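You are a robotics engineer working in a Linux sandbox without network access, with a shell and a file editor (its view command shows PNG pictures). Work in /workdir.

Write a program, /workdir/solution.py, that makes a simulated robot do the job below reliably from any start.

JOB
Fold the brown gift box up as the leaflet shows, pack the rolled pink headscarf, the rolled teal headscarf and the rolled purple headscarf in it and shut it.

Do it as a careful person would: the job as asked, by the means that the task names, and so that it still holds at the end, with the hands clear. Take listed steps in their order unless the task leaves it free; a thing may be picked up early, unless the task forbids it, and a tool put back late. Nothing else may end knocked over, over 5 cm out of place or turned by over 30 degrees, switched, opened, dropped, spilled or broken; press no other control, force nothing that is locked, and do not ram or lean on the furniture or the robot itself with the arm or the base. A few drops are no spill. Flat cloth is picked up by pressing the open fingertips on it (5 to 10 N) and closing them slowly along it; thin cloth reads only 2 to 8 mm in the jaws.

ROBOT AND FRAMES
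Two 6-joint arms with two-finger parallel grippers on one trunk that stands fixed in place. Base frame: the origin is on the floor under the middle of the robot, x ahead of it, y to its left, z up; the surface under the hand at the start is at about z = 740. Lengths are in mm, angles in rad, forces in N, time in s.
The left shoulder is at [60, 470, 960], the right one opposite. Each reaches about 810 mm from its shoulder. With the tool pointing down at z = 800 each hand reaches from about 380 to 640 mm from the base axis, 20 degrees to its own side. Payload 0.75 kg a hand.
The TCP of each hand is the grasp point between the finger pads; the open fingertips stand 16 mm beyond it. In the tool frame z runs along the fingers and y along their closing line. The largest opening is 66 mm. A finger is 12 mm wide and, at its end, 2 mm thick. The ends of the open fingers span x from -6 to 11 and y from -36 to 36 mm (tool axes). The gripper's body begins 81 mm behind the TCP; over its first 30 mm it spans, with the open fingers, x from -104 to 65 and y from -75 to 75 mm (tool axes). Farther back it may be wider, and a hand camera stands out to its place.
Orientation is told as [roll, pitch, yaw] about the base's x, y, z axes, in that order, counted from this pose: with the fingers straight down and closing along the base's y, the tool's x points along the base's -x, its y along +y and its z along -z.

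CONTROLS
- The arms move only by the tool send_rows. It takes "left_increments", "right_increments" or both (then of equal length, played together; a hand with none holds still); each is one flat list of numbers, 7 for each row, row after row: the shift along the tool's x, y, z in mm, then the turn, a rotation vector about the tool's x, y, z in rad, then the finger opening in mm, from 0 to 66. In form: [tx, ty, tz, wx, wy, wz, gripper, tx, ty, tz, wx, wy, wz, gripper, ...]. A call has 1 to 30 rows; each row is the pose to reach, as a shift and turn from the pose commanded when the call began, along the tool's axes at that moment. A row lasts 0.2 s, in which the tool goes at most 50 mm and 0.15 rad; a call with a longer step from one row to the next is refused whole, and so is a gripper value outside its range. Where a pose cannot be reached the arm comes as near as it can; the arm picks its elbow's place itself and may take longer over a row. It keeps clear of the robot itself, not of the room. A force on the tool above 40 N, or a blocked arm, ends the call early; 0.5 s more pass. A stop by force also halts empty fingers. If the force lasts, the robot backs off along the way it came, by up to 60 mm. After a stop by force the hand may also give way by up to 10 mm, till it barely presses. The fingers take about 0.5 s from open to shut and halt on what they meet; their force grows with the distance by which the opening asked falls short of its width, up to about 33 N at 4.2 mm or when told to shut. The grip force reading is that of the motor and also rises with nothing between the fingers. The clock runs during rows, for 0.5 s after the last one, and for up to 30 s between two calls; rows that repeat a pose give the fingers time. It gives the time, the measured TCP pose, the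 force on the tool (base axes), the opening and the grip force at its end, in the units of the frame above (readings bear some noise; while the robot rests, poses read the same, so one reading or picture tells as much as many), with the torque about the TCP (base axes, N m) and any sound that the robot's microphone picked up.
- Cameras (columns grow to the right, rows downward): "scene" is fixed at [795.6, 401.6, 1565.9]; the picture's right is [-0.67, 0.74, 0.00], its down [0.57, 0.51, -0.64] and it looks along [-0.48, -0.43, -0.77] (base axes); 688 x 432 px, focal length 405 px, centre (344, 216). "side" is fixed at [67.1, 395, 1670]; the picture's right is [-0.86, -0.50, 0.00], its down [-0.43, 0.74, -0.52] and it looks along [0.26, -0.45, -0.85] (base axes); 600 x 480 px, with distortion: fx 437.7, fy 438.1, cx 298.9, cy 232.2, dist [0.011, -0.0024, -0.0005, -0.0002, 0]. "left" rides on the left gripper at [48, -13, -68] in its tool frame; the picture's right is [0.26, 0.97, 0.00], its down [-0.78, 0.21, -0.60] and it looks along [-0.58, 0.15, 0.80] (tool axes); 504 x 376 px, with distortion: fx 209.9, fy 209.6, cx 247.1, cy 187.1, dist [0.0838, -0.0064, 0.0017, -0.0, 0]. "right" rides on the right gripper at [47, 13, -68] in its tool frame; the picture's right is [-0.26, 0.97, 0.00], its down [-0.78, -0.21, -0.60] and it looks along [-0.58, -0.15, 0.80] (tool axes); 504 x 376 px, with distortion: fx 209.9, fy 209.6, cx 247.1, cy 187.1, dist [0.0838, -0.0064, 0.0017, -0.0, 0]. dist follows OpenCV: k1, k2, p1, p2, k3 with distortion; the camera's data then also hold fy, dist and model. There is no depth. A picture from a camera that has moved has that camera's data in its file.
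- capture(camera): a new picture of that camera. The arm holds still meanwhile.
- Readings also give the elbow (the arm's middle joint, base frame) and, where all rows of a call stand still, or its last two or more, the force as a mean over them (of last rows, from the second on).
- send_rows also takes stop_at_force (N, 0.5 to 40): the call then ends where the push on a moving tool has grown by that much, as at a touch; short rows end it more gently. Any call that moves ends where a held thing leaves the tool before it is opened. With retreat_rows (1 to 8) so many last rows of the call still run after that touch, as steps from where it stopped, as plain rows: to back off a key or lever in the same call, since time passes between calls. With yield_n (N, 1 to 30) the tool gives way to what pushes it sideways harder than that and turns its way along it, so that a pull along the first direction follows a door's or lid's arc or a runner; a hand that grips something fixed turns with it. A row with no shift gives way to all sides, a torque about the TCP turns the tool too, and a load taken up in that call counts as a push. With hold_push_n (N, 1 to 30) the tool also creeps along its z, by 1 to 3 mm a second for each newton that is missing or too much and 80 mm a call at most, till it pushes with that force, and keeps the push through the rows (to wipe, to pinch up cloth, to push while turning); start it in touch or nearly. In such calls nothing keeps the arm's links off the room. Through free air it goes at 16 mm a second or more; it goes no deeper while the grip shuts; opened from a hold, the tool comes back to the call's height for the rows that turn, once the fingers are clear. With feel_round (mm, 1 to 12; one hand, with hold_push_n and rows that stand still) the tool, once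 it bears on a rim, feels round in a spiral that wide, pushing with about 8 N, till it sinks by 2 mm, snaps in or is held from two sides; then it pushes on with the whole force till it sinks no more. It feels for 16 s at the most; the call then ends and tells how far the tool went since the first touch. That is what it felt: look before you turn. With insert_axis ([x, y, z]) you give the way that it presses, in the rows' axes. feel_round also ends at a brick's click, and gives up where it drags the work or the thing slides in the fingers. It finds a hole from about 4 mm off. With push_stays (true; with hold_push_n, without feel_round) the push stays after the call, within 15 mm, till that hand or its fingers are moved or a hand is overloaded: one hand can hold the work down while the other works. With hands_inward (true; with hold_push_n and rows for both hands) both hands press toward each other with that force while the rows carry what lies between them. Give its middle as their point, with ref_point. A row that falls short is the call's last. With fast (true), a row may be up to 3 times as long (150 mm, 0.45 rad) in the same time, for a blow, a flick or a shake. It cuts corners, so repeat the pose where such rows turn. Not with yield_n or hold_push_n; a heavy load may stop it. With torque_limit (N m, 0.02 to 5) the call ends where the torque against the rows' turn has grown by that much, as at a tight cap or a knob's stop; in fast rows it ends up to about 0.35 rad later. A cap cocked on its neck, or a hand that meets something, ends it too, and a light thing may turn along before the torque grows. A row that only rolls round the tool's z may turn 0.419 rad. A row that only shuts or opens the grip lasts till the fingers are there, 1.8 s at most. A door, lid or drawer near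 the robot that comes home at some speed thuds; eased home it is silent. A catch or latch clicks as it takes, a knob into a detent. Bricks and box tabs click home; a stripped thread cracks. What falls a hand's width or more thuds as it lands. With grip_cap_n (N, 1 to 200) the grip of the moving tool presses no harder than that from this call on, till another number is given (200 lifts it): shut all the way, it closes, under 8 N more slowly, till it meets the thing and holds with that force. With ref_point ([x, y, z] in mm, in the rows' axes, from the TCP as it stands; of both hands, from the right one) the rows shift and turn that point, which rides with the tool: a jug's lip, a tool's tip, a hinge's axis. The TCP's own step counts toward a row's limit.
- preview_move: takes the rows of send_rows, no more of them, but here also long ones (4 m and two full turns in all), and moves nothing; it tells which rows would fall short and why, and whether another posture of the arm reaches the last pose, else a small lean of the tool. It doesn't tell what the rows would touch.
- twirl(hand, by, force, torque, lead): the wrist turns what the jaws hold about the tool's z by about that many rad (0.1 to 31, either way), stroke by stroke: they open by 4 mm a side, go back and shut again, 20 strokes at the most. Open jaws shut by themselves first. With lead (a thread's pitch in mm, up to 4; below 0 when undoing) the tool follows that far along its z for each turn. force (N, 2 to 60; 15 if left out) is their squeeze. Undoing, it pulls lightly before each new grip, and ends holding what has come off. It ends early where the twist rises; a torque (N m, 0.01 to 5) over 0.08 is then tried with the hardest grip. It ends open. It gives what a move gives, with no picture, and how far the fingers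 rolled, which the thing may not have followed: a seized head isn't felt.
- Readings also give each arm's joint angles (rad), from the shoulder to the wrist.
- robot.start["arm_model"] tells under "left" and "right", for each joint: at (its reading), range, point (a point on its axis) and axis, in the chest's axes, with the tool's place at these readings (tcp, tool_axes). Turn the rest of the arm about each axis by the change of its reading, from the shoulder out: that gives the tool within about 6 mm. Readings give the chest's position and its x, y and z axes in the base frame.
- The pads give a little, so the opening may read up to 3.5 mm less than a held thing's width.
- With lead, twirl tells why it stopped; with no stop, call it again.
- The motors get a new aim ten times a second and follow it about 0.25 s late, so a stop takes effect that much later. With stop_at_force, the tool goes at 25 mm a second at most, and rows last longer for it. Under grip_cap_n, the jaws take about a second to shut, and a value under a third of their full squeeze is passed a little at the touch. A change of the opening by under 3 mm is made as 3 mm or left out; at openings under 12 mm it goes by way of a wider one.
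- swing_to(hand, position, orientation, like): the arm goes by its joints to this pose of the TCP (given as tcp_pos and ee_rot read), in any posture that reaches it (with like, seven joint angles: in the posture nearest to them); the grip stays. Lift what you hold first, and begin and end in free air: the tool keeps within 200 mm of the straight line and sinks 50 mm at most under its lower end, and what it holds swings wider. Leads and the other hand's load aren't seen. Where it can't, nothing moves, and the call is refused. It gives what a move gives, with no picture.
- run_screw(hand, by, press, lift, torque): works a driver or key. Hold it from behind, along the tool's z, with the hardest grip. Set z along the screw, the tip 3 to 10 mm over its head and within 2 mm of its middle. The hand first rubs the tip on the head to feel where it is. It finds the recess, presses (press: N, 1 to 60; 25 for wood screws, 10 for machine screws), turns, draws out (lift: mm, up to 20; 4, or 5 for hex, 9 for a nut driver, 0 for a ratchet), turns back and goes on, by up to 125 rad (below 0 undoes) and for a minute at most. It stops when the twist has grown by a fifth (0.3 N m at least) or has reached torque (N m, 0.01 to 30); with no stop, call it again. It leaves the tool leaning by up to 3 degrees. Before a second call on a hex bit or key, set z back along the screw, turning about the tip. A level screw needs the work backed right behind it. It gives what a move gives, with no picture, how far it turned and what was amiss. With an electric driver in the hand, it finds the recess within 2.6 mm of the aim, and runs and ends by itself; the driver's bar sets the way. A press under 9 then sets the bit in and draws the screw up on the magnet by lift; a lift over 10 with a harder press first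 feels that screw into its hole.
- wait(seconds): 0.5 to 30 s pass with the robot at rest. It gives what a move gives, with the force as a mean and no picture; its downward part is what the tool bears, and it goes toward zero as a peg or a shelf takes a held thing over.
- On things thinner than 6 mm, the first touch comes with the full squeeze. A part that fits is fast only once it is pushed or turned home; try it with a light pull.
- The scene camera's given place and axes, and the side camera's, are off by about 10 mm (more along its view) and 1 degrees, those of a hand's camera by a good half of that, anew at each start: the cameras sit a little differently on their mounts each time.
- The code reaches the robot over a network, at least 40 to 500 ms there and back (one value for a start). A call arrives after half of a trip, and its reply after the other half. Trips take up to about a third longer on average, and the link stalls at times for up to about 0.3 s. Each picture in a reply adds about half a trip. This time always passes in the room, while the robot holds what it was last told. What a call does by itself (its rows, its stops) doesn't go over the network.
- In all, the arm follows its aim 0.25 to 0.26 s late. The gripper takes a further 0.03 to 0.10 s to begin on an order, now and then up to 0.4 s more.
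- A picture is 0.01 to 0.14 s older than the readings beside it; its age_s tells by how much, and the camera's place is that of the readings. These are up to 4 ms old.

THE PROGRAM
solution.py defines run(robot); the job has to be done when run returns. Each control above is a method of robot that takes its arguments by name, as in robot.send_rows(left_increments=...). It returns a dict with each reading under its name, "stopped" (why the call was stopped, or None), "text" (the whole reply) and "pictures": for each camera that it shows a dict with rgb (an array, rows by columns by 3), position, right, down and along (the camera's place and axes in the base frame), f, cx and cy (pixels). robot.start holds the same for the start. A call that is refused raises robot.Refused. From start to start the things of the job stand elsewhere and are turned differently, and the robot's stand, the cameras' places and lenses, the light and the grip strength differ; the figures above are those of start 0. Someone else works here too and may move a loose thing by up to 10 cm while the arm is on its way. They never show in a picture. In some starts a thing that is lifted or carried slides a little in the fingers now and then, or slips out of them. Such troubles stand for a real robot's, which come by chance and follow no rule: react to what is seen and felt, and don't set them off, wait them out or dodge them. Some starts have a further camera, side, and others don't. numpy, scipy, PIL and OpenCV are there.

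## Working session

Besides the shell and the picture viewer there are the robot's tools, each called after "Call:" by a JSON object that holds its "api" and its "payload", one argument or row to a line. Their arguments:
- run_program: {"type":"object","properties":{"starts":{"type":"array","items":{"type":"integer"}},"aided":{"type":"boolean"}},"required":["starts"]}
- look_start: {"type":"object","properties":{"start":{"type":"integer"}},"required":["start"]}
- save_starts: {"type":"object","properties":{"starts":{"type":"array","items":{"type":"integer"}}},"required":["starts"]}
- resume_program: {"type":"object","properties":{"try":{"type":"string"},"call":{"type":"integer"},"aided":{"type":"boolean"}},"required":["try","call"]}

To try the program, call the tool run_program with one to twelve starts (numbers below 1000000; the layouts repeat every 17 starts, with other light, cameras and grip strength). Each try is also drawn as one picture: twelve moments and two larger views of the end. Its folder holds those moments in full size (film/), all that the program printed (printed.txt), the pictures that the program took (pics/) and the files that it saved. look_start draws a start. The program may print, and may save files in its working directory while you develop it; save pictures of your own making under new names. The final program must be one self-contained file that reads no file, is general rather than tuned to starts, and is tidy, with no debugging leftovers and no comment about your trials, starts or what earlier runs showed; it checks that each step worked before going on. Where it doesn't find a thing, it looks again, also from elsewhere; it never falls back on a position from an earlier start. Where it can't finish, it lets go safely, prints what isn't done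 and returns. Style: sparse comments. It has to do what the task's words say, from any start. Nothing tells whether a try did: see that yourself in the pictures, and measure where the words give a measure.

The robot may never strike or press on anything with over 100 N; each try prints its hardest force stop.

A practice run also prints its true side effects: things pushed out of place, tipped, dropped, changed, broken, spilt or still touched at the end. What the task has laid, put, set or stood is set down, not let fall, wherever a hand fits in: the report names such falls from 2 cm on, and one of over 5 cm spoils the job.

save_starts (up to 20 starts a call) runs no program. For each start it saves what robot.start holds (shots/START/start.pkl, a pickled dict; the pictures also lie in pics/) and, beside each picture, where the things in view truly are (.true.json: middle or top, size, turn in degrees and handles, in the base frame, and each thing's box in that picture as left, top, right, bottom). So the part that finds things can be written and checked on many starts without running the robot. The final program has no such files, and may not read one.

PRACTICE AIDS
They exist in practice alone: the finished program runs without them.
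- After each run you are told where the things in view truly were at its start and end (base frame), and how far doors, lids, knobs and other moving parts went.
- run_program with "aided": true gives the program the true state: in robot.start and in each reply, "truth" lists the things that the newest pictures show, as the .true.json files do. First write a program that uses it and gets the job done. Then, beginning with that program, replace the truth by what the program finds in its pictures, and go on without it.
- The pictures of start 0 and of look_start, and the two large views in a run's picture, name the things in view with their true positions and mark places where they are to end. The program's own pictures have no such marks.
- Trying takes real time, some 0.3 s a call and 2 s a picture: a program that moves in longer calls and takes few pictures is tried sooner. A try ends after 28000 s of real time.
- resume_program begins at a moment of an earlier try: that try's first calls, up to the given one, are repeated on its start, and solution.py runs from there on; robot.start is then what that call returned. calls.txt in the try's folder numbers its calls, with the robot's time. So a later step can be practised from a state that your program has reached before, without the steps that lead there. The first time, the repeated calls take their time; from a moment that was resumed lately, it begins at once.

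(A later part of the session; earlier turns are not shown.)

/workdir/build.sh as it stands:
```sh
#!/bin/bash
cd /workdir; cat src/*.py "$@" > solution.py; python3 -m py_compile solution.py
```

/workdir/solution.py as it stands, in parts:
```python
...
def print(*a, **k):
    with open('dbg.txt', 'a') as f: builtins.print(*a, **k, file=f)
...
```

```bash
cd /workdir; cat src/70_lid.py src/80_pack.py
```

```text
# ---------------------------------------------------------------- the lid

POISED = 154


def on_card(box, name, x, y, R, finger=0, width=0.0):
    """The pose in which a fingertip touches a panel's outer face."""
    F, t = box.frames()[name]
    return backed(touch_pose(F @ vec(x, y, 0) + t, R, finger, width), box, name, width)[0]


class Closer(Folder):
    def swung(self, angle):
        """The box with its lid turned by so much from flat: the back wall goes first."""
        back = min(max(0.6 * angle, angle - 9), 90)
        return self.box.copy(back=back, lid=angle - back)

    def lid_poses(self, lean, flip, angles):
        """One finger pushes the lid over; at the last the other one backs the back wall."""
        crease, poses = Crease(self.box, "back"), []
        widths = np.interp(angles, (100, 120, 147, POISED, 168, 183), (6, 66, 66, 52.5, 58.5, 64))
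        for angle, width in zip(angles, widths):
            R = crease.axes(np.interp(angle, (30, 100, 140, POISED), (55, 48, 35, 33)), lean, flip)
            reach = np.interp(angle, (50, 95, 125, 140), (124, 110, 62, 48))
            poses.append(on_card(self.swung(angle), "lid", 0, 119.5 + reach, R, -flip, width))
        return poses, widths

    def lid_moves(self, angles):
        return [Move(self.left, *self.lid_poses(*how, angles), abs(how[0]) / 4, how) for how in product((0, 10, -10, -20), (1, -1))]

    def wing_poses(self, R, angles):
        poses = []
        for angle in angles:
            F, t = self.swung(angle).frames()["wing-"]
            turned = turn(self.box.way(rad(angle) * 0.45, 0, 0)) @ R
            poses.append((F @ vec(-92 - 25, 210, CARD) + t - turned @ vec(TIP_X, 0, TIP_Z), turned))
        return poses

    def hoist(self, R):
        """Takes the lid up by its near wing, so far that fingers fit under it afterwards."""
        hand, poses = self.left, self.wing_poses(R, np.arange(0, 65, 4))
        self.go(hand, raised(poses[0], 40), 30)
        self.slide(hand, poses[0], step=8)
        self.settle(hand, within=1.5)
        self.follow(hand, poses[:1] * 4, 1)
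        self.debug("gripped", hand)
        self.drive(hand, poses, chunk=5, limit=14)
        self.debug("hoisted", hand, None, ("scene",))
        self.unload(hand)
        self.follow(hand, poses[:6:-1])
        self.follow(hand, poses[7:8] * 3, 30)
        self.lift(hand, 50)

    def push_lid(self, how, top):
        hand, rest = self.left, self.rest("back")
        poses, widths = self.lid_poses(*how, np.linspace(rest - 3, top, int((top - rest) / 5) + 2))
        start = poses[0][0] + self.box.way(0, 46, 0), poses[0][1]
        self.go(hand, start, widths[0])
        self.slide(hand, poses[0], step=8)
        self.drive(hand, poses, widths, chunk=4, limit=18)
        return poses

    def plan_back(self):
        swept = np.vstack([self.standing(box=self.swung(a)) for a in (0, 50, 80, 100)])
        holds = self.holds([((30 - y) / 15, (x, y)) for x in (0, 30) for y in (-10, 10, 30)], swept, [self.right])
        grips = []
        for lean, flip in product((10, 20, 28), (1, -1)):
            R = self.box.R @ aim((0, -np.sin(rad(lean)), -np.cos(rad(lean))), (0, flip, 0))
            grips.append(Move(self.left, self.wing_poses(R, (0, 30, 64)), 30, abs(lean - 20) / 5, R))
        score, grip, hold = self.pair(self.rate(grips, self.standing(family("back"))), holds)
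        other, work, _ = self.pair(self.rate(self.lid_moves((20, 50, 100)), self.standing(family("back"))), [hold])
        return min(score, other), grip, work, hold

    def raise_back(self):
        score, grip, work, hold = self.plan_back()
        self.hold(hold, 16)
        self.debug(f"back {score:.0f} {grip.how[:, 2]} {work.how} {hold.how[0]} {hold.how[1][:, 2]}", hold.hand)
        if self.rest("back") < 12:
            self.hoist(grip.how)
            self.expect(hold.hand, back=21, lid=3)
            self.locate("lid")
            if self.rest("back") < 12:
                raise Failed("the lid stayed flat")
        poses = self.push_lid(work.how, 101)
        self.debug("up", self.left, None, ("scene",))
        self.unload(self.left)
        self.follow(self.left, poses[::-1][:12])
        self.slide(self.left, (self.left.pose()[0] + self.box.way(0, 35, 0), self.left.pose()[1]), step=10)
        self.expect(hold.hand, back=36, lid=2)
        self.lift(hold.hand, 25)

    def backing_poses(self, lean, flip):
        """For a lid that is bent already: one finger stands the back wall up, and the other takes the lid along."""
        crease = Crease(self.box, "back")
        ways = [(u, 55, 66) for u in np.linspace(110, 2, 14)] + list(np.linspace((2, 55, 66), (2, 33, 52.5), 7)[1:])
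        return [touch_pose(crease.at(u, 43, 0), crease.axes(roll, lean, flip), flip, w) for u, roll, w in ways], [w for *_, w in ways]

    def tuck_poses(self, box, lean, flip):
        """The shut fingers' back meets the flap's edge and goes with it to just behind the wall top."""
        R, tips = Crease(box, "front").axes(22, lean, flip), []
        for angle in range(min(int(box.angles["flap"]), 60), 120, 7):
            F, t = box.copy(flap=angle).frames()["flap"]
            _, y, z = (F @ vec(0, 292.5, 0) + t - box.at(0, 0, 0)) @ box.R
            tips.append((0, y + 3, max(z - 17, 57)))
        tips = [tips[0] + vec(0, -22, 3)] + [tip for tip in tips if tip[1] < -58] + [(0, -56, 57)]
        return [touch_pose(box.at(*tip), R, -flip, 4.2) for tip in tips]

    def plan_close(self):
        swept = np.vstack([self.standing(family("front"), self.swung(a)) for a in (100, 125, 140)])
        around = self.standing(family("back") + family("front"))
        works = self.rate(self.lid_moves((45, 90, 130, 180, POISED)), around)
        holds = self.holds([(0, (0, -68.5))], swept, [self.right], width=0, height=52, leans=(48,))
        score, work, hold = self.pair(works, holds)
        tucks = [Move(self.right, self.tuck_poses(self.swung(POISED), *how), 0, abs(how[0]) / 4, how)
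                 for how in product((0, 10, -10), (1, -1))]
        other, _, tuck = self.pair([work], self.rate(tucks, around))
        return min(score, other), work, hold, tuck

    def nudge(self, hand, way, step=8):
        p, R = hand.pose()
        self.slide(hand, (p + self.box.way(*way), R), step=step)

    def bring_over(self, how):
        """Takes the lid over until its wings are in the box and hook the back wall up."""
        if self.box.angles["lid"] < 25:
            self.push_lid(how, 100)
            poses, widths = self.lid_poses(*how, [*range(105, 145, 5), 144, 148, 151, POISED])
        else:
            poses, widths = self.backing_poses(*how)
            self.go(self.left, poses[0], widths[0])
        if not self.drive(self.left, poses, widths, chunk=4, limit=20):
            raise Failed("the lid doesn't come over")

    def bear_down(self, poses, widths):
        """The left hand adds force only downward, so as not to shove the box along."""
        hand, push = self.left, 0.0
        for i in range(len(poses) + 5):
            i = min(i, len(poses) - 1)
            self.follow(hand, [poses[i]] * 2, widths[i], push=-UP * push)
            lag = hand.pose()[0][2] - poses[i][0][2]
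            if i == len(poses) - 1 and (lag < 1 or hand.force[2] > 22):
                break
            push = np.clip(push + 0.5 * lag, 0, 26)

    def tuck(self, how, lowering):
        """The right hand bends the flap in, and the left one bears the lid down until the flap is behind the wall."""
        left, right = self.hands
        left.holding, left.anchor = np.zeros(3), left.tip()
        self.locate("lid")
        if not 144 < self.rest("back") < 161:
            raise Failed("the lid isn't where it should be")
        poses = self.tuck_poses(self.box, *how)
        self.go(right, poses[0], 0)
        self.settle(right, within=2)
        if not self.drive(right, poses[1:], chunk=3, limit=14):
            raise Failed("the flap doesn't bend")
        self.debug("bent", right)
        self.expect(left)
        self.bear_down(*lowering)
        self.debug(f"lowered L{left.force} m{self.miss(left):.1f}", right)
        self.unload(right)
        self.nudge(right, (0, -10, 1), 2)
        self.play({left: [(left.goal, left.grip)]}, {left: -UP * 3})
        self.nudge(right, (0, -50, 30), 10)
        self.box = self.swung(168).copy(flap=92)
        self.locate("lid")
        if self.box.angles["flap"] < 74 or self.rest("back") < 160:
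            raise Failed("the flap stayed outside")

    def close(self):
        left, right = self.hands
        score, work, hold, tuck = self.plan_close()
        self.hold(hold, 20)
        self.debug(f"close {score:.0f} {work.how} {hold.how[1][:, 0]} {tuck.how}", right)
        self.bring_over(work.how)
        self.debug("over", left)
        self.expect(right)
        lowering, pressing = (self.lid_poses(*work.how, angles) for angles in ((157, 161, 165, 168), (172, 176, 180)))
        self.box = self.swung(POISED)
        self.lift(right, 4)
        self.nudge(right, (0, -50, 10), 10)
        self.tuck(tuck.how, lowering)
        self.bear_down(*pressing)
        self.debug(f"pressed m{self.miss(left):.1f}", left, None, ("scene", "right"))
        self.lift(left, 30)
        self.nudge(left, (0, 60, 30))
        # Until the lid is seen to stay shut, the hands keep clear of where it would spring to.
        self.seen, self.box = self.box.copy(back=89, lid=91, flap=88).angles, self.box.copy(back=50, lid=52, flap=50)


# ---------------------------------------------------------------- the scarves

SLOTS = -51.0, 51.0, 0.0


def grasp_pose(scarf, lean, roll, flip, floor=0.0):
    """Jaws across a roll; the wrist lies along it by lean and across it by roll."""
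    across, along, _ = rot_z(scarf.yaw).T
    lean, roll = rad(lean), rad(roll)
    back = np.cos(lean) * (np.cos(roll) * UP + np.sin(roll) * across) + np.sin(lean) * along
    R = aim(-back, cross((np.cos(roll) * across - np.sin(roll) * UP) * flip, -back))
    tips = 3.5 + 5 * abs(np.sin(lean)) + 31 * abs(np.sin(roll))
    return scarf.middle + UP * floor + R @ (-TIP_X, 0, (Scarf.HEIGHT / 2 - tips) / back[2] - TIP_Z), R


def hover(pose):
    """Over a grasp, where the hand camera has the whole roll in view."""
    return pose[0] + 105 * UP + 20 * pose[1][:, 0] - 35 * pose[1][:, 2] * (1, 1, 0), pose[1]


class Packer(Closer):
    def in_box(self, scarf):
        """A roll's points in the box's own frame."""
        return (scarf.points() - self.box.at(0, 0, 0)) @ self.box.R

    def floor(self, scarf):
        return CARD * (np.linalg.norm(self.box.points() - scarf.middle, axis=1).min() < 16)

    def packed(self, name):
        if not self.scarves.get(name):
            return False
        x, y, _ = self.in_box(self.scarves[name]).T
        return np.abs(x).max() < 85 and -56 < y.min() and y.max() < 70

    def seek(self, name):
        """Looks for a roll over both halves of the table, in the box and with the fixed cameras; then closer, where its colour shows."""
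        self.scarves[name] = None
        for look in [partial(self.overview, h) for h in self.hands] + [self.top_views, self.fixed_views]:
            views = look()
            scarf = find_scarf(views, name)
            if not scarf and (point := glimpse(views, name)) is not None:
                scarf = self.close_look(point, name)
            if scarf:
                self.scarves[name] = scarf
                return
            self.park(*self.hands)
        raise Failed(f"the {name} headscarf is not in sight")

    def close_look(self, point, name):
        hand = self.left if point[1] > 0 else self.right
        for way in rad(np.array([0, -90, 90, 180])) * hand.side:
            choices = [look_pose(hand, point, slanted(way, rad(tilt)), -rot_z(way)[:, 0], distance)
                       for distance in (310, 250) for tilt in (10, 0, 22, -12)]
            if scarf := find_scarf([v for v in [self.look(hand, choices)] if v], name):
                return scarf

    def top_views(self):
        point = self.box.at(0, 5, 15)
        for hand in (self.right, self.left):
            way = self.box.yaw - hand.side * np.pi / 2
            choices = [look_pose(hand, point, slanted(way, rad(tilt)), -rot_z(way)[:, 0], distance)
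                       for tilt in (8, 16, 26) for distance in (260, 300)]
            if view := self.look(hand, choices):
                return [view]
        return []

    def plan_carry(self, name, targets):
        """The best grasp that takes a roll to one of the targets (cost, roll as it is to lie)."""
        scarf, options = self.scarves[name], []
        others = [s.points() for n, s in self.scarves.items() if s and n != name]
        avoid = np.vstack([p[p[:, 2] > TABLE + 9] for p in [self.box.points()] + others])
        floor = self.floor(scarf)
        for hand, *how in product(self.hands, (0, 12, -12, 24, -24, 36, -36), (0, 7, -7, 14, -14), (1, -1)):
            take = grasp_pose(scarf, *how, floor)
            options.append(Move(hand, [hover(take), take], 56, abs(how[0]) / 8 + abs(how[1]) / 2.5, how))
        best = -99, None, None
        for take in self.rate(options, avoid)[:40]:
            if worth(take.room) - take.cost < best[0]:
                break
            puts = []
            for (cost, target), half in product(targets, (0, np.pi)):
                put = grasp_pose(Scarf(target.x, target.y, target.yaw + half), *take.how, self.floor(target) + 1)
                puts.append(Move(take.hand, [raised(put, 80), put], 44, cost, target))
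            for put in self.rate(puts, avoid, card=lambda gap: 12 + gap)[:1]:
                if (score := worth(min(take.room, put.room)) - take.cost - put.cost) > best[0]:
                    best = score, take, put
        if not best[1]:
            raise Failed(f"no grasp for the {name} headscarf")
        return best

    def carry(self, name, targets):
        for _ in range(5):
            if not self.scarves.get(name):
                self.seek(name)
            known, (_, take, put) = self.scarves[name], self.plan_carry(name, targets)
            hand = take.hand
            self.make_room(take)
            self.go(hand, take.poses[0], 66)
            self.play({hand: [(hand.goal, 66)] * 2})
            seen = self.scarves[name] = find_scarf([self.picture(hand)], name)
            if seen and np.linalg.norm(seen.middle - known.middle) < 12 and abs(wrap(seen.yaw - known.yaw, np.pi)) < 0.2:
                break
        else:
            raise Failed(f"the {name} headscarf keeps moving")
        seen.yaw = known.yaw + wrap(seen.yaw - known.yaw, np.pi)
        pose = grasp_pose(seen, *take.how, self.floor(seen))
        self.slide(hand, raised(pose, 32), 58 if self.floor(seen) else 64, step=15)
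        self.settle(hand, within=2)
        self.still_there(hand, name)
        self.slide(hand, pose, step=6)
        self.follow(hand, [pose] * 6, 0, grip_cap_n=14)
        self.debug(f"grasp {name} {hand.name} {take.how}", hand)
        self.scarves[name], hand.laden = None, True
        try:
            self.slide(hand, raised(pose, 8), step=4)
            self.still_held(hand)
            self.slide(hand, raised(pose, 40), step=10)
            self.make_room(put)
            self.lay(hand, put.poses[1])
        except Failed:
            self.still_held(hand)
            self.slide(hand, raised(hand.pose(), 30), step=10)
            self.lay(hand, raised(pose, 1))
            raise
        self.scarves[name] = put.how
        self.scarves[name] = find_scarf([v for v in [self.look(hand, [hover(put.poses[1])], 8)] if v], name)

    def lay(self, hand, pose):
        self.still_held(hand)
        self.go(hand, raised(pose, 80))
        self.still_held(hand)
        self.debug("carried", hand)
        self.settle(hand, within=3, tries=2)
        self.slide(hand, raised(pose, 30), step=12)
        self.settle(hand, within=2)
        self.still_held(hand)
        self.slide(hand, pose, step=5)
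        self.debug("put", hand)
        self.follow(hand, [pose] * 3, 46.5, grip_cap_n=200)
        hand.laden = False
        self.slide(hand, raised(pose, 80), step=10)

    def still_there(self, hand, name):
        view, points = self.picture(hand), self.scarves[name].at(Scarf.SKIN[np.abs(Scarf.SKIN[:, 1]) > 20] * (0.6, 0.8, 0) + 20 * UP)
        points = points[view.clear(view.project(points))]
        if len(points) > 5 and view.seen(view.colour(HUES[name]), points).mean() < 0.15:
            self.scarves[name] = None
            raise Failed(f"the {name} headscarf has moved")
        self.debug(f"there {len(points)} {view.seen(view.colour(HUES[name]), points).mean():.2f}")

    def still_held(self, hand):
        if hand.width < 25 or not hand.laden:
            hand.laden = False
            self.play({hand: [(hand.goal, max(hand.width, 44))] * 2}, grip_cap_n=200)
            raise Failed("the headscarf is not in the fingers")

    def set_aside(self, name, taken):
        """Lays a roll on the nearest bare piece of table that is well clear of the given points."""
        scarf, spots = self.scarves[name], []
        taken = np.vstack([taken, self.box.points()] + [s.points() for n, s in self.scarves.items() if s and n != name])
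        near = cKDTree(taken[:, :2])
        for x, y, yaw in product(range(300, 541, 30), range(-520, 521, 20), (0, np.pi / 2)):
            spot = Scarf(x, y, yaw)
            points = spot.points()
            if (near.query(points[:, :2])[0].min() > 45 and self.leaflet_gap(points) > 70
                    and self.on_table(spot.at(Scarf.SKIN * (2, 1.4, 0)))):
                spots.append((np.linalg.norm(spot.middle - scarf.middle) / 40 + abs(x - 390) / 60, spot))
        self.carry(name, sorted(spots, key=lambda s: s[0])[:12])

    def pack(self, name):
        others = [self.in_box(s)[:, 0].mean() for n, s in self.scarves.items() if n != name and self.packed(n)]
        free = [x for x in SLOTS if all(abs(x - other) > 27 for other in others)] or [0.0]
        targets = [(6 * (x == 0), Scarf(*self.box.at(x, 4, 0)[:2], self.box.yaw)) for x in free]
        if not self.scarves.get(name):
            self.seek(name)
        try:
            self.plan_carry(name, targets)
        except Failed:
            self.set_aside(name, self.scarves[name].points())
        self.carry(name, targets)
        self.look_inside()

    def look_inside(self):
        views = self.top_views()
        for name, known in self.scarves.items():
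            seen = find_scarf(views, name)
            if seen or known and np.linalg.norm(self.in_box(known).mean(0)) < 90:
                self.scarves[name] = seen
```

```bash
cd /workdir; cat dev/final.py; ./build.sh; python3 dev/dry.py 9 5 2>&1 | cut -c1-400
```

```text
import glob,re,ast,sys
s=''.join(open(f).read() for f in sorted(glob.glob('/workdir/src/*.py')))
s=re.sub(r'(?m)^ *self\.(debug|trouble|located|confirmed)\(.*\n','',s)
s=re.sub(r'(?m)^ *self\.views = .*\n','',s)
s=re.sub(r'(?m)\n^    def (trouble|located|confirmed)\(.*\n        pass\n','',s)
# names that only the debug lines used
for fn in [n for n in ast.walk(ast.parse(s)) if isinstance(n,ast.FunctionDef)][::-1]:
    loads={n.id for n in ast.walk(fn) if isinstance(n,ast.Name) and isinstance(n.ctx,ast.Load)}
    stores={(n.id,n.lineno) for n in ast.walk(fn) if isinstance(n,ast.Name) and isinstance(n.ctx,ast.Store) and n.id not in loads and n.id!='_'}
    L=s.split('\n')
    for name,line in stores:
        if name=='score': L[line-1]=L[line-1].replace('score, ','_, ',1)
        else: print('unused',name,line,L[line-1].strip()[:100])
    s='\n'.join(L)
open(sys.argv[1] if len(sys.argv)>1 else '/workdir/solution.py','w').write(s)
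compile(s,'solution','exec'); print(s.count('\n'),'lines')
 9: 13 puR[0,14]3@300,-400 >386,-85,12 10 piL[0,-14]5@300,360 >338,-5,0 5 5 piL[0,0]12@360,420 >386,55,4 4 4 piL[0,0]13@390,460 >362,95,-8 -1 >350,55,0 1 >368,-5,8 10 >380,-85,0 9 13 12 piL[-12,0]11@329,-81 teR[0,0]14@431,-81 puR[0,0]7@380,-81  782c 108s
 5: teR[0,0]9@390,-400 puR[0,0]7@390,-500 >368,-25,0 7 >398,-25,0 9 >392,-5,0 5 6 4 4 >386,-45,-8 -2 >398,-25,0 1 10 >386,-85,0 9 13 12 piL[12,0]11@335,-81 teR[0,0]14@437,-81 puR[0,0]7@386,-81  725c 67s
```

```bash
cd /workdir; python3 dev/final.py; cp solution.py backup/final_067.py; rm -rf backup/src_067; cp -r src backup/src_067; grep -n "debug\|pickle\|open(" solution.py
```

```text
2360 lines
```

Call:
{"api": "run_program", "payload": {
  "starts": [77,73,80,74,66,68],
  "aided": false
}}

```text
start 77: the program ran to its end; ended at 2335 s after 1194 calls; force stops 0; side effects: none; picture: runs/067_start77/film.png
truly, at the start (base frame, mm): brown gift box middle [306.0, -65.0, 741.0], turned -7.0 degrees; rolled pink headscarf middle [234.0, 313.0, 752.0], turned -174.0 degrees; brown gift box inside top [307.0, -64.0, 743.0], turned -7.0 degrees; rolled teal headscarf middle [362.0, -500.0, 752.0], turned 115.0 degrees; rolled purple headscarf middle [225.0, -301.0, 752.0], turned -6.0 degrees; brown gift box back wall middle [318.0, 30.0, 741.0], turned to -0.0 degrees (shut 90.0, open 0.0); brown gift box right back ear middle [438.0, 14.0, 741.0], turned to 0.0 degrees (shut 90.0, open 0.0); brown gift box lid middle [330.0, 119.0, 741.0], turned to -0.0 degrees (shut 90.0, open 0.0); brown gift box right side middle [426.0, -80.0, 741.0], turned to 0.0 degrees (shut 90.0, open 0.0); brown gift box right lid wing middle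 [439.0, 109.0, 741.0], turned to 0.0 degrees (shut 90.0, open 0.0); brown gift box left back ear middle [199.0, 44.0, 741.0], turned to 0.0 degrees (shut 90.0, open 0.0); leaflet middle [601.0, -20.0, 873.0], turned -86.0 degrees; brown gift box left lid wing middle [221.0, 136.0, 741.0], turned to 0.0 degrees (shut 90.0, open 0.0); brown gift box left side middle [187.0, -50.0, 741.0], turned to 0.0 degrees (shut 90.0, open 0.0); brown gift box lid flap middle [340.0, 205.0, 741.0], turned to 0.0 degrees (shut 90.0, open 0.0); brown gift box front wall middle [295.0, -160.0, 741.0], turned to -0.0 degrees (shut 90.0, open 0.0)
truly, at the end (base frame, mm): brown gift box middle [390.0, -64.0, 741.0], turned 0.0 degrees; rolled pink headscarf middle [336.0, -65.0, 755.0], turned 2.0 degrees; brown gift box inside top [390.0, -63.0, 743.0], turned 0.0 degrees; rolled teal headscarf middle [447.0, -57.0, 755.0], turned 179.0 degrees; rolled purple headscarf middle [391.0, -60.0, 755.0], turned 179.0 degrees; brown gift box left front ear middle [324.0, -133.0, 766.0], turned to 89.6 degrees (shut 90.0, open 0.0); brown gift box wall top middle [391.0, -133.0, 790.0], turned to 80.0 degrees (shut 90.0, open 0.0); brown gift box front wall middle [391.0, -136.0, 766.0], turned to 89.5 degrees (shut 90.0, open 0.0); brown gift box inner wall middle [391.0, -129.0, 767.0], turned to 99.0 degrees (shut 90.0, open 0.0); brown gift box lid flap middle [391.0, -124.0, 763.0], turned to 84.4 degrees (shut 90.0, open 0.0); brown gift box right front ear middle [458.0, -132.0, 766.0], turned to 89.6 degrees (shut 90.0, open 0.0); brown gift box left side middle [294.0, -65.0, 766.0], turned to 89.7 degrees (shut 90.0, open 0.0); brown gift box left lid wing middle [299.0, -60.0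, 768.0], turned to 90.9 degrees (shut 90.0, open 0.0); brown gift box lid middle [390.0, -57.0, 786.0], turned to 95.3 degrees (shut 90.0, open 0.0); brown gift box right side middle [487.0, -64.0, 766.0], turned to 89.7 degrees (shut 90.0, open 0.0); brown gift box right lid wing middle [483.0, -59.0, 768.0], turned to 89.1 degrees (shut 90.0, open 0.0)
truly, parts that move: brown gift box back wall turns from 90 (shut) to 0 (open) degrees: -0 at the start, -0.1 to 90.6 on the way, 87.5 at the end; brown gift box right back ear turns from 90 (shut) to 0 (open) degrees: 0 at the start, -17.7 to 159.5 on the way, 89.6 at the end; brown gift box lid turns from 90 (shut) to 0 (open) degrees: -0 at the start, -2 to 95.3 on the way, 95.3 at the end; brown gift box right side turns from 90 (shut) to 0 (open) degrees: 0 at the start, 0 to 143 on the way, 89.7 at the end; brown gift box right lid wing turns from 90 (shut) to 0 (open) degrees: 0 at the start, 0 to 172 on the way, 89.1 at the end; brown gift box left back ear turns from 90 (shut) to 0 (open) degrees: 0 at the start, -26.6 to 157.3 on the way, 89.4 at the end; brown gift box left lid wing turns from 90 (shut) to 0 (open) degrees: 0 at the start, 0 to 172 on the way, 90.9 at the end; brown gift box left side turns from 90 (shut) to 0 (open) degrees: 0 at the start, 0 to 146.7 on the way, 89.7 at the end
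packing the purple headscarf: the headscarf is not in the fingers
packing the purple headscarf: the headscarf is not in the fingers
shutting the lid: the lid doesn't come over
The box is folded, packed and shut.

start 73: the program ran to its end; ended at 2500 s after 1152 calls; force stops 0; side effects: none; picture: runs/067_start73/film.png
truly, at the start (base frame, mm): brown gift box middle [417.0, 102.0, 741.0], turned -23.0 degrees; rolled pink headscarf middle [274.0, 485.0, 752.0], turned -68.0 degrees; brown gift box inside top [418.0, 104.0, 743.0], turned -23.0 degrees; rolled teal headscarf middle [419.0, -175.0, 752.0], turned -46.0 degrees; rolled purple headscarf middle [298.0, -226.0, 752.0], turned -46.0 degrees; brown gift box inner wall middle [359.0, -36.0, 741.0], turned to 0.0 degrees (shut 90.0, open 0.0); brown gift box wall top middle [369.0, -11.0, 741.0], turned to -0.0 degrees (shut 90.0, open 0.0); brown gift box front wall middle [380.0, 14.0, 741.0], turned to -0.0 degrees (shut 90.0, open 0.0); brown gift box left back ear middle [343.0, 237.0, 741.0], turned to 0.0 degrees (shut 90.0, open 0.0); brown gift box left side middle [306.0, 149.0, 741.0], turned to 0.0 degrees (shut 90.0, open 0.0); brown gift box back wall middle [455.0, 191.0, 741.0], turned to -0.0 degrees (shut 90.0, open 0.0); brown gift box left front ear middle [268.0, 59.0, 741.0], turned to -0.0 degrees (shut 90.0, open 0.0); brown gift box left lid wing middle [389.0, 320.0, 741.0], turned to 0.0 degrees (shut 90.0, open 0.0); brown gift box right front ear middle [490.0, -34.0, 741.0], turned to -0.0 degrees (shut 90.0, open 0.0); brown gift box lid middle [490.0, 274.0, 741.0], turned to 0.0 degrees (shut 90.0, open 0.0); brown gift box right side middle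 [528.0, 55.0, 741.0], turned to 0.0 degrees (shut 90.0, open 0.0)
truly, at the end (base frame, mm): brown gift box middle [383.0, -70.0, 741.0], turned -3.0 degrees; rolled pink headscarf middle [331.0, -69.0, 755.0], turned -5.0 degrees; brown gift box inside top [383.0, -69.0, 743.0], turned -3.0 degrees; rolled teal headscarf middle [441.0, -61.0, 755.0], turned 177.0 degrees; rolled purple headscarf middle [387.0, -66.0, 755.0], turned -4.0 degrees; brown gift box wall top middle [380.0, -139.0, 790.0], turned to 80.3 degrees (shut 90.0, open 0.0); brown gift box left front ear middle [312.0, -135.0, 766.0], turned to 89.6 degrees (shut 90.0, open 0.0); brown gift box front wall middle [380.0, -142.0, 766.0], turned to 89.5 degrees (shut 90.0, open 0.0); brown gift box inner wall middle [380.0, -135.0, 767.0], turned to 98.7 degrees (shut 90.0, open 0.0); brown gift box lid flap middle [380.0, -130.0, 763.0], turned to 84.4 degrees (shut 90.0, open 0.0); brown gift box right front ear middle [447.0, -142.0, 766.0], turned to 89.6 degrees (shut 90.0, open 0.0); brown gift box left side middle [287.0, -65.0, 766.0], turned to 89.8 degrees (shut 90.0, open 0.0); brown gift box left lid wing middle [292.0, -61.0, 768.0], turned to 91.1 degrees (shut 90.0, open 0.0); brown gift box lid middle [384.0, -63.0, 786.0], turned to 95.3 degrees (shut 90.0, open 0.0); brown gift box right side middle [480.0, -76.0, 766.0], turned to 89.7 degrees (shut 90.0, open 0.0); brown gift box right lid wing middle [475.0, -70.0, 768.0], turned to 90.0 degrees (shut 90.0, open 0.0)
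truly, parts that move: brown gift box inner wall turns from 90 (shut) to 0 (open) degrees: 0 at the start, -1.1 to 109.6 on the way, 98.7 at the end; brown gift box wall top turns from 90 (shut) to 0 (open) degrees: -0 at the start, -0.1 to 100.8 on the way, 80.3 at the end; brown gift box front wall turns from 90 (shut) to 0 (open) degrees: -0 at the start, -0 to 92.6 on the way, 89.5 at the end; brown gift box left back ear turns from 90 (shut) to 0 (open) degrees: 0 at the start, -47.3 to 158.1 on the way, 89.4 at the end; brown gift box left side turns from 90 (shut) to 0 (open) degrees: 0 at the start, 0 to 152.1 on the way, 89.8 at the end; brown gift box back wall turns from 90 (shut) to 0 (open) degrees: -0 at the start, -0.1 to 90.6 on the way, 87.5 at the end; brown gift box left front ear turns from 90 (shut) to 0 (open) degrees: -0 at the start, -47.4 to 155.1 on the way, 89.6 at the end; brown gift box left lid wing turns from 90 (shut) to 0 (open) degrees: 0 at the start, 0 to 172 on the way, 91.1 at the end
creasing the flap: the flap stayed flat
shutting the lid: the lid doesn't come over
The box is folded, packed and shut.

start 80: the program ran to its end; ended at 2396 s after 1222 calls; force stops 0; side effects: none; picture: runs/067_start80/film.png
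truly, at the start (base frame, mm): brown gift box middle [310.0, 6.0, 741.0], turned 4.0 degrees; rolled pink headscarf middle [338.0, 391.0, 752.0], turned 83.0 degrees; brown gift box inside top [310.0, 7.0, 743.0], turned 4.0 degrees; rolled teal headscarf middle [415.0, -241.0, 752.0], turned -125.0 degrees; rolled purple headscarf middle [325.0, -401.0, 752.0], turned 40.0 degrees; brown gift box inner wall middle [320.0, -144.0, 741.0], turned to -0.0 degrees (shut 90.0, open 0.0); brown gift box wall top middle [319.0, -117.0, 741.0], turned to -0.0 degrees (shut 90.0, open 0.0); brown gift box right front ear middle [437.0, -83.0, 741.0], turned to -0.0 degrees (shut 90.0, open 0.0); brown gift box back wall middle [303.0, 101.0, 741.0], turned to -0.0 degrees (shut 90.0, open 0.0); brown gift box lid middle [297.0, 191.0, 741.0], turned to -0.0 degrees (shut 90.0, open 0.0); brown gift box front wall middle [317.0, -90.0, 741.0], turned to -0.0 degrees (shut 90.0, open 0.0); brown gift box right back ear middle [423.0, 109.0, 741.0], turned to 0.0 degrees (shut 90.0, open 0.0); brown gift box right lid wing middle [407.0, 202.0, 741.0], turned to 0.0 degrees (shut 90.0, open 0.0); leaflet middle [588.0, -29.0, 873.0], turned -92.0 degrees; brown gift box left back ear middle [183.0, 92.0, 741.0], turned to 0.0 degrees (shut 90.0, open 0.0); brown gift box right side middle [430.0, 14.0, 741.0], turned to 0.0 degrees (shut 90.0, open 0.0)
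truly, at the end (base frame, mm): brown gift box middle [372.0, -66.0, 741.0], turned -3.0 degrees; rolled pink headscarf middle [317.0, -66.0, 755.0], turned 177.0 degrees; brown gift box inside top [372.0, -65.0, 743.0], turned -3.0 degrees; rolled teal headscarf middle [426.0, -61.0, 755.0], turned 178.0 degrees; rolled purple headscarf middle [371.0, -64.0, 755.0], turned 177.0 degrees; brown gift box wall top middle [368.0, -135.0, 790.0], turned to 79.7 degrees (shut 90.0, open 0.0); brown gift box left front ear middle [301.0, -131.0, 766.0], turned to 89.6 degrees (shut 90.0, open 0.0); brown gift box front wall middle [368.0, -138.0, 766.0], turned to 89.5 degrees (shut 90.0, open 0.0); brown gift box inner wall middle [368.0, -131.0, 767.0], turned to 99.3 degrees (shut 90.0, open 0.0); brown gift box lid flap middle [368.0, -126.0, 767.0], turned to 86.1 degrees (shut 90.0, open 0.0); brown gift box right front ear middle [435.0, -138.0, 766.0], turned to 89.6 degrees (shut 90.0, open 0.0); brown gift box lid middle [372.0, -59.0, 788.0], turned to 93.7 degrees (shut 90.0, open 0.0); brown gift box left side middle [275.0, -61.0, 766.0], turned to 89.4 degrees (shut 90.0, open 0.0); brown gift box left lid wing middle [280.0, -57.0, 770.0], turned to 90.5 degrees (shut 90.0, open 0.0); brown gift box right lid wing middle [462.0, -67.0, 770.0], turned to 94.9 degrees (shut 90.0, open 0.0); brown gift box right side middle [468.0, -71.0, 766.0], turned to 89.4 degrees (shut 90.0, open 0.0)
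truly, parts that move: brown gift box inner wall turns from 90 (shut) to 0 (open) degrees: -0 at the start, -0 to 111.1 on the way, 99.3 at the end; brown gift box wall top turns from 90 (shut) to 0 (open) degrees: -0 at the start, -0.1 to 98.5 on the way, 79.7 at the end; brown gift box right front ear turns from 90 (shut) to 0 (open) degrees: -0 at the start, -18.3 to 155.9 on the way, 89.6 at the end; brown gift box back wall turns from 90 (shut) to 0 (open) degrees: -0 at the start, -0.1 to 90.6 on the way, 87.4 at the end; brown gift box lid turns from 90 (shut) to 0 (open) degrees: -0 at the start, -2.7 to 93.7 on the way, 93.7 at the end; brown gift box front wall turns from 90 (shut) to 0 (open) degrees: -0 at the start, -0 to 93.2 on the way, 89.5 at the end; brown gift box right back ear turns from 90 (shut) to 0 (open) degrees: 0 at the start, -18.3 to 156 on the way, 89.4 at the end; brown gift box right lid wing turns from 90 (shut) to 0 (open) degrees: 0 at the start, 0 to 172 on the way, 94.9 at the end
raising the near side: the side- stayed flat
rolling the front wall in: the box isn't as it should be
packing the purple headscarf: the headscarf is not in the fingers
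The box is folded, packed and shut.

start 74: the program ran to its end; ended at 2852 s after 1404 calls; force stops 0; side effects: none; picture: runs/067_start74/film.png
truly, at the start (base frame, mm): brown gift box middle [347.0, -21.0, 741.0], turned 36.0 degrees; rolled pink headscarf middle [308.0, 334.0, 752.0], turned -133.0 degrees; brown gift box inside top [346.0, -20.0, 743.0], turned 36.0 degrees; rolled teal headscarf middle [433.0, -248.0, 752.0], turned -76.0 degrees; rolled purple headscarf middle [351.0, -356.0, 752.0], turned -145.0 degrees; brown gift box back wall middle [292.0, 57.0, 741.0], turned to -0.0 degrees (shut 90.0, open 0.0); brown gift box right back ear middle [390.0, 126.0, 741.0], turned to 0.0 degrees (shut 90.0, open 0.0); brown gift box right side middle [446.0, 49.0, 741.0], turned to 0.0 degrees (shut 90.0, open 0.0); brown gift box lid middle [239.0, 130.0, 741.0], turned to -0.0 degrees (shut 90.0, open 0.0); brown gift box right lid wing middle [327.0, 197.0, 741.0], turned to 0.0 degrees (shut 90.0, open 0.0); brown gift box left back ear middle [194.0, -14.0, 741.0], turned to 0.0 degrees (shut 90.0, open 0.0); brown gift box front wall middle [403.0, -99.0, 741.0], turned to -0.0 degrees (shut 90.0, open 0.0); brown gift box right front ear middle [502.0, -30.0, 741.0], turned to -0.0 degrees (shut 90.0, open 0.0); brown gift box left side middle [249.0, -92.0, 741.0], turned to 0.0 degrees (shut 90.0, open 0.0); brown gift box left lid wing middle [148.0, 68.0, 741.0], turned to 0.0 degrees (shut 90.0, open 0.0); brown gift box lid flap middle [189.0, 200.0, 741.0], turned to 0.0 degrees (shut 90.0, open 0.0)
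truly, at the end (base frame, mm): brown gift box middle [394.0, -79.0, 741.0], turned -6.0 degrees; rolled pink headscarf middle [341.0, -72.0, 755.0], turned -6.0 degrees; brown gift box inside top [395.0, -78.0, 743.0], turned -6.0 degrees; rolled teal headscarf middle [450.0, -78.0, 755.0], turned -7.0 degrees; rolled purple headscarf middle [395.0, -75.0, 755.0], turned -6.0 degrees; brown gift box wall top middle [387.0, -148.0, 790.0], turned to 88.6 degrees (shut 90.0, open 0.0); brown gift box left front ear middle [320.0, -140.0, 766.0], turned to 89.6 degrees (shut 90.0, open 0.0); brown gift box front wall middle [387.0, -151.0, 766.0], turned to 89.4 degrees (shut 90.0, open 0.0); brown gift box inner wall middle [387.0, -144.0, 766.0], turned to 90.6 degrees (shut 90.0, open 0.0); brown gift box lid flap middle [388.0, -139.0, 765.0], turned to 85.2 degrees (shut 90.0, open 0.0); brown gift box right front ear middle [454.0, -155.0, 766.0], turned to 89.6 degrees (shut 90.0, open 0.0); brown gift box lid middle [395.0, -72.0, 787.0], turned to 94.4 degrees (shut 90.0, open 0.0); brown gift box left side middle [298.0, -69.0, 766.0], turned to 89.7 degrees (shut 90.0, open 0.0); brown gift box left lid wing middle [304.0, -65.0, 769.0], turned to 90.6 degrees (shut 90.0, open 0.0); brown gift box right lid wing middle [487.0, -85.0, 769.0], turned to 89.6 degrees (shut 90.0, open 0.0); brown gift box right side middle [491.0, -90.0, 766.0], turned to 89.7 degrees (shut 90.0, open 0.0)
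truly, parts that move: brown gift box back wall turns from 90 (shut) to 0 (open) degrees: -0 at the start, -0.1 to 90.6 on the way, 87.5 at the end; brown gift box right back ear turns from 90 (shut) to 0 (open) degrees: 0 at the start, -21.1 to 154.9 on the way, 89.4 at the end; brown gift box right side turns from 90 (shut) to 0 (open) degrees: 0 at the start, 0 to 144.6 on the way, 89.7 at the end; brown gift box lid turns from 90 (shut) to 0 (open) degrees: -0 at the start, -1.3 to 95 on the way, 94.4 at the end; brown gift box right lid wing turns from 90 (shut) to 0 (open) degrees: 0 at the start, 0 to 172 on the way, 89.6 at the end; brown gift box left back ear turns from 90 (shut) to 0 (open) degrees: 0 at the start, -41.3 to 156.8 on the way, 89.4 at the end; brown gift box front wall turns from 90 (shut) to 0 (open) degrees: -0 at the start, -0.2 to 92.9 on the way, 89.4 at the end; brown gift box right front ear turns from 90 (shut) to 0 (open) degrees: -0 at the start, -21.2 to 155.1 on the way, 89.6 at the end
raising the far side: the side+ stayed flat
folding in the near wing: the wing- stayed flat
folding in the near wing: the wing- stayed flat
folding in the near wing: the wing- stayed flat
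folding in the near wing: the wing- stayed flat
folding in the near wing: the wing- stayed flat
folding in the near wing: the wing- stayed flat
packing the pink headscarf: the headscarf is not in the fingers
shutting the lid: the lid doesn't come over
shutting the lid: the lid doesn't come over
shutting the lid: the lid isn't where it should be
The box is folded, packed and shut.

start 66: the program ran to its end; ended at 2006 s after 1025 calls; force stops 0; side effects: none; picture: runs/067_start66/film.png
truly, at the start (base frame, mm): brown gift box middle [388.0, -32.0, 741.0], turned -6.0 degrees; rolled pink headscarf middle [487.0, 393.0, 752.0], turned -19.0 degrees; brown gift box inside top [388.0, -31.0, 743.0], turned -6.0 degrees; rolled teal headscarf middle [522.0, -273.0, 752.0], turned -21.0 degrees; rolled purple headscarf middle [415.0, -415.0, 752.0], turned -151.0 degrees; brown gift box inner wall middle [373.0, -182.0, 741.0], turned to 0.0 degrees (shut 90.0, open 0.0); brown gift box wall top middle [375.0, -155.0, 741.0], turned to -0.0 degrees (shut 90.0, open 0.0); brown gift box front wall middle [378.0, -128.0, 741.0], turned to -0.0 degrees (shut 90.0, open 0.0); brown gift box left front ear middle [258.0, -117.0, 741.0], turned to -0.0 degrees (shut 90.0, open 0.0); brown gift box right front ear middle [498.0, -141.0, 741.0], turned to -0.0 degrees (shut 90.0, open 0.0); brown gift box left back ear middle [277.0, 74.0, 741.0], turned to 0.0 degrees (shut 90.0, open 0.0); brown gift box left side middle [268.0, -20.0, 741.0], turned to 0.0 degrees (shut 90.0, open 0.0); brown gift box back wall middle [397.0, 63.0, 741.0], turned to -0.0 degrees (shut 90.0, open 0.0); brown gift box left lid wing middle [297.0, 167.0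, 741.0], turned to 0.0 degrees (shut 90.0, open 0.0); brown gift box right side middle [508.0, -44.0, 741.0], turned to 0.0 degrees (shut 90.0, open 0.0); brown gift box lid middle [406.0, 153.0, 741.0], turned to 0.0 degrees (shut 90.0, open 0.0)
truly, at the end (base frame, mm): brown gift box middle [395.0, -74.0, 741.0], turned -2.0 degrees; rolled pink headscarf middle [340.0, -66.0, 755.0], turned -1.0 degrees; brown gift box inside top [395.0, -72.0, 743.0], turned -2.0 degrees; rolled teal headscarf middle [453.0, -67.0, 755.0], turned 3.0 degrees; rolled purple headscarf middle [396.0, -70.0, 755.0], turned -1.0 degrees; brown gift box wall top middle [393.0, -142.0, 790.0], turned to 80.2 degrees (shut 90.0, open 0.0); brown gift box left front ear middle [325.0, -140.0, 766.0], turned to 89.6 degrees (shut 90.0, open 0.0); brown gift box front wall middle [393.0, -146.0, 766.0], turned to 89.5 degrees (shut 90.0, open 0.0); brown gift box inner wall middle [393.0, -138.0, 767.0], turned to 98.8 degrees (shut 90.0, open 0.0); brown gift box lid flap middle [393.0, -134.0, 769.0], turned to 86.7 degrees (shut 90.0, open 0.0); brown gift box left side middle [298.0, -71.0, 766.0], turned to 89.3 degrees (shut 90.0, open 0.0); brown gift box left lid wing middle [303.0, -67.0, 771.0], turned to 90.3 degrees (shut 90.0, open 0.0); brown gift box lid middle [395.0, -67.0, 789.0], turned to 93.0 degrees (shut 90.0, open 0.0); brown gift box right lid wing middle [487.0, -72.0, 771.0], turned to 89.0 degrees (shut 90.0, open 0.0); brown gift box right side middle [492.0, -76.0, 766.0], turned to 89.3 degrees (shut 90.0, open 0.0); brown gift box left back ear middle [327.0, -3.0, 766.0], turned to 89.4 degrees (shut 90.0, open 0.0)
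truly, parts that move: brown gift box inner wall turns from 90 (shut) to 0 (open) degrees: 0 at the start, -0.9 to 110.4 on the way, 98.8 at the end; brown gift box wall top turns from 90 (shut) to 0 (open) degrees: -0 at the start, -0.1 to 98.6 on the way, 80.2 at the end; brown gift box front wall turns from 90 (shut) to 0 (open) degrees: -0 at the start, -0 to 92.3 on the way, 89.5 at the end; brown gift box left front ear turns from 90 (shut) to 0 (open) degrees: -0 at the start, -20.5 to 155.1 on the way, 89.6 at the end; brown gift box right front ear turns from 90 (shut) to 0 (open) degrees: -0 at the start, -11.6 to 155.8 on the way, 89.6 at the end; brown gift box left back ear turns from 90 (shut) to 0 (open) degrees: 0 at the start, -20.5 to 153.3 on the way, 89.4 at the end; brown gift box left side turns from 90 (shut) to 0 (open) degrees: 0 at the start, 0 to 143.8 on the way, 89.3 at the end; brown gift box back wall turns from 90 (shut) to 0 (open) degrees: -0 at the start, -0.1 to 90.5 on the way, 87.4 at the end
The box is folded, packed and shut.

start 68: the program ran to its end; ended at 2522 s after 1122 calls; force stops 0; side effects: none; picture: runs/067_start68/film.png
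truly, at the start (base frame, mm): brown gift box middle [334.0, -100.0, 741.0], turned -28.0 degrees; rolled pink headscarf middle [261.0, 216.0, 752.0], turned -75.0 degrees; brown gift box inside top [335.0, -98.0, 743.0], turned -28.0 degrees; rolled teal headscarf middle [259.0, -351.0, 752.0], turned -34.0 degrees; rolled purple headscarf middle [251.0, -489.0, 752.0], turned -32.0 degrees; brown gift box left side middle [228.0, -42.0, 741.0], turned to 0.0 degrees (shut 90.0, open 0.0); brown gift box left back ear middle [274.0, 42.0, 741.0], turned to 0.0 degrees (shut 90.0, open 0.0); brown gift box back wall middle [380.0, -15.0, 741.0], turned to -0.0 degrees (shut 90.0, open 0.0); brown gift box left front ear middle [182.0, -128.0, 741.0], turned to -0.0 degrees (shut 90.0, open 0.0); brown gift box front wall middle [289.0, -184.0, 741.0], turned to -0.0 degrees (shut 90.0, open 0.0); brown gift box wall top middle [276.0, -208.0, 741.0], turned to -0.0 degrees (shut 90.0, open 0.0); brown gift box left lid wing middle [328.0, 119.0, 741.0], turned to 0.0 degrees (shut 90.0, open 0.0); brown gift box inner wall middle [263.0, -231.0, 741.0], turned to -0.0 degrees (shut 90.0, open 0.0); brown gift box lid middle [423.0, 64.0, 741.0], turned to -0.0 degrees (shut 90.0, open 0.0); brown gift box right side middle [441.0, -157.0, 741.0], turned to 0.0 degrees (shut 90.0, open 0.0); brown gift box right back ear middle [486.0, -73.0, 741.0], turned to 0.0 degrees (shut 90.0, open 0.0)
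truly, at the end (base frame, mm): brown gift box middle [389.0, -71.0, 741.0], turned 0.0 degrees; rolled pink headscarf middle [335.0, -62.0, 755.0], turned 1.0 degrees; brown gift box inside top [388.0, -69.0, 743.0], turned 0.0 degrees; rolled teal headscarf middle [442.0, -61.0, 755.0], turned 178.0 degrees; rolled purple headscarf middle [388.0, -68.0, 755.0], turned 0.0 degrees; brown gift box left front ear middle [321.0, -139.0, 766.0], turned to 89.6 degrees (shut 90.0, open 0.0); brown gift box wall top middle [389.0, -139.0, 790.0], turned to 80.1 degrees (shut 90.0, open 0.0); brown gift box front wall middle [389.0, -142.0, 766.0], turned to 89.5 degrees (shut 90.0, open 0.0); brown gift box inner wall middle [389.0, -135.0, 767.0], turned to 99.0 degrees (shut 90.0, open 0.0); brown gift box lid flap middle [389.0, -131.0, 769.0], turned to 86.8 degrees (shut 90.0, open 0.0); brown gift box right front ear middle [456.0, -139.0, 766.0], turned to 89.6 degrees (shut 90.0, open 0.0); brown gift box left side middle [292.0, -71.0, 766.0], turned to 89.2 degrees (shut 90.0, open 0.0); brown gift box left lid wing middle [297.0, -67.0, 771.0], turned to 91.2 degrees (shut 90.0, open 0.0); brown gift box lid middle [388.0, -64.0, 789.0], turned to 92.8 degrees (shut 90.0, open 0.0); brown gift box right lid wing middle [480.0, -66.0, 771.0], turned to 90.5 degrees (shut 90.0, open 0.0); brown gift box right side middle [485.0, -70.0, 766.0], turned to 89.2 degrees (shut 90.0, open 0.0)
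truly, parts that move: brown gift box left side turns from 90 (shut) to 0 (open) degrees: 0 at the start, 0 to 147.1 on the way, 89.2 at the end; brown gift box left back ear turns from 90 (shut) to 0 (open) degrees: 0 at the start, -28.2 to 150.2 on the way, 89.5 at the end; brown gift box back wall turns from 90 (shut) to 0 (open) degrees: -0 at the start, -0.1 to 90.6 on the way, 87.4 at the end; brown gift box left front ear turns from 90 (shut) to 0 (open) degrees: -0 at the start, -28.3 to 155.6 on the way, 89.6 at the end; brown gift box front wall turns from 90 (shut) to 0 (open) degrees: -0 at the start, -0 to 92 on the way, 89.5 at the end; brown gift box wall top turns from 90 (shut) to 0 (open) degrees: -0 at the start, -0.1 to 99 on the way, 80.1 at the end; brown gift box left lid wing turns from 90 (shut) to 0 (open) degrees: 0 at the start, 0 to 172 on the way, 91.2 at the end; brown gift box inner wall turns from 90 (shut) to 0 (open) degrees: -0 at the start, -1.2 to 109.6 on the way, 99 at the end
packing the teal headscarf: the teal headscarf has moved
The box is folded, packed and shut.
```

```bash
cd /workdir; cmp solution.py backup/final_067.py && echo same; ls runs/067_start74 runs/067_start74/film; cat dev/mont.py; python3 - <<'EOF'
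from PIL import Image
ims=[Image.open(f'/workdir/runs/067_start{s}/film.png') for s in (77,73,80,74,66,68)]
print(ims[0].size)
W=Image.new('RGB',(1920,800))
for i,im in enumerate(ims): W.paste(im.crop((0,600,640,1000)),(i%3*640,i//3*400))
W.save('/tmp/ends067.png')
EOF
```

```text
same
runs/067_start74:
calls.txt
film
film.png
pics
printed.txt
solution.py

runs/067_start74/film:
00_0s.png
01_76s.png
02_127s.png
03_271s.png
04_426s.png
05_729s.png
06_901s.png
07_1235s.png
08_1527s.png
09_2084s.png
10_2437s.png
11_2852s.png
import sys,glob
from PIL import Image,ImageDraw
# mont.py cols scale files...
c=int(sys.argv[1]);s=float(sys.argv[2]);fs=sys.argv[3:]
ims=[Image.open(f).convert('RGB') for f in fs]
w=int(max(i.size[0] for i in ims)*s);h=int(max(i.size[1] for i in ims)*s)
M=Image.new('RGB',(w*c,h*((len(ims)+c-1)//c)))
for j,(im,f) in enumerate(zip(ims,fs)):
    im=im.resize((int(im.size[0]*s),int(im.size[1]*s)),Image.LANCZOS)
    ImageDraw.Draw(im).text((3,3),f.split('/')[-1][:-4],fill=(255,255,0))
    M.paste(im,((j%c)*w,(j//c)*h))
M.save('/tmp/m.png')
(1280, 1000)
```

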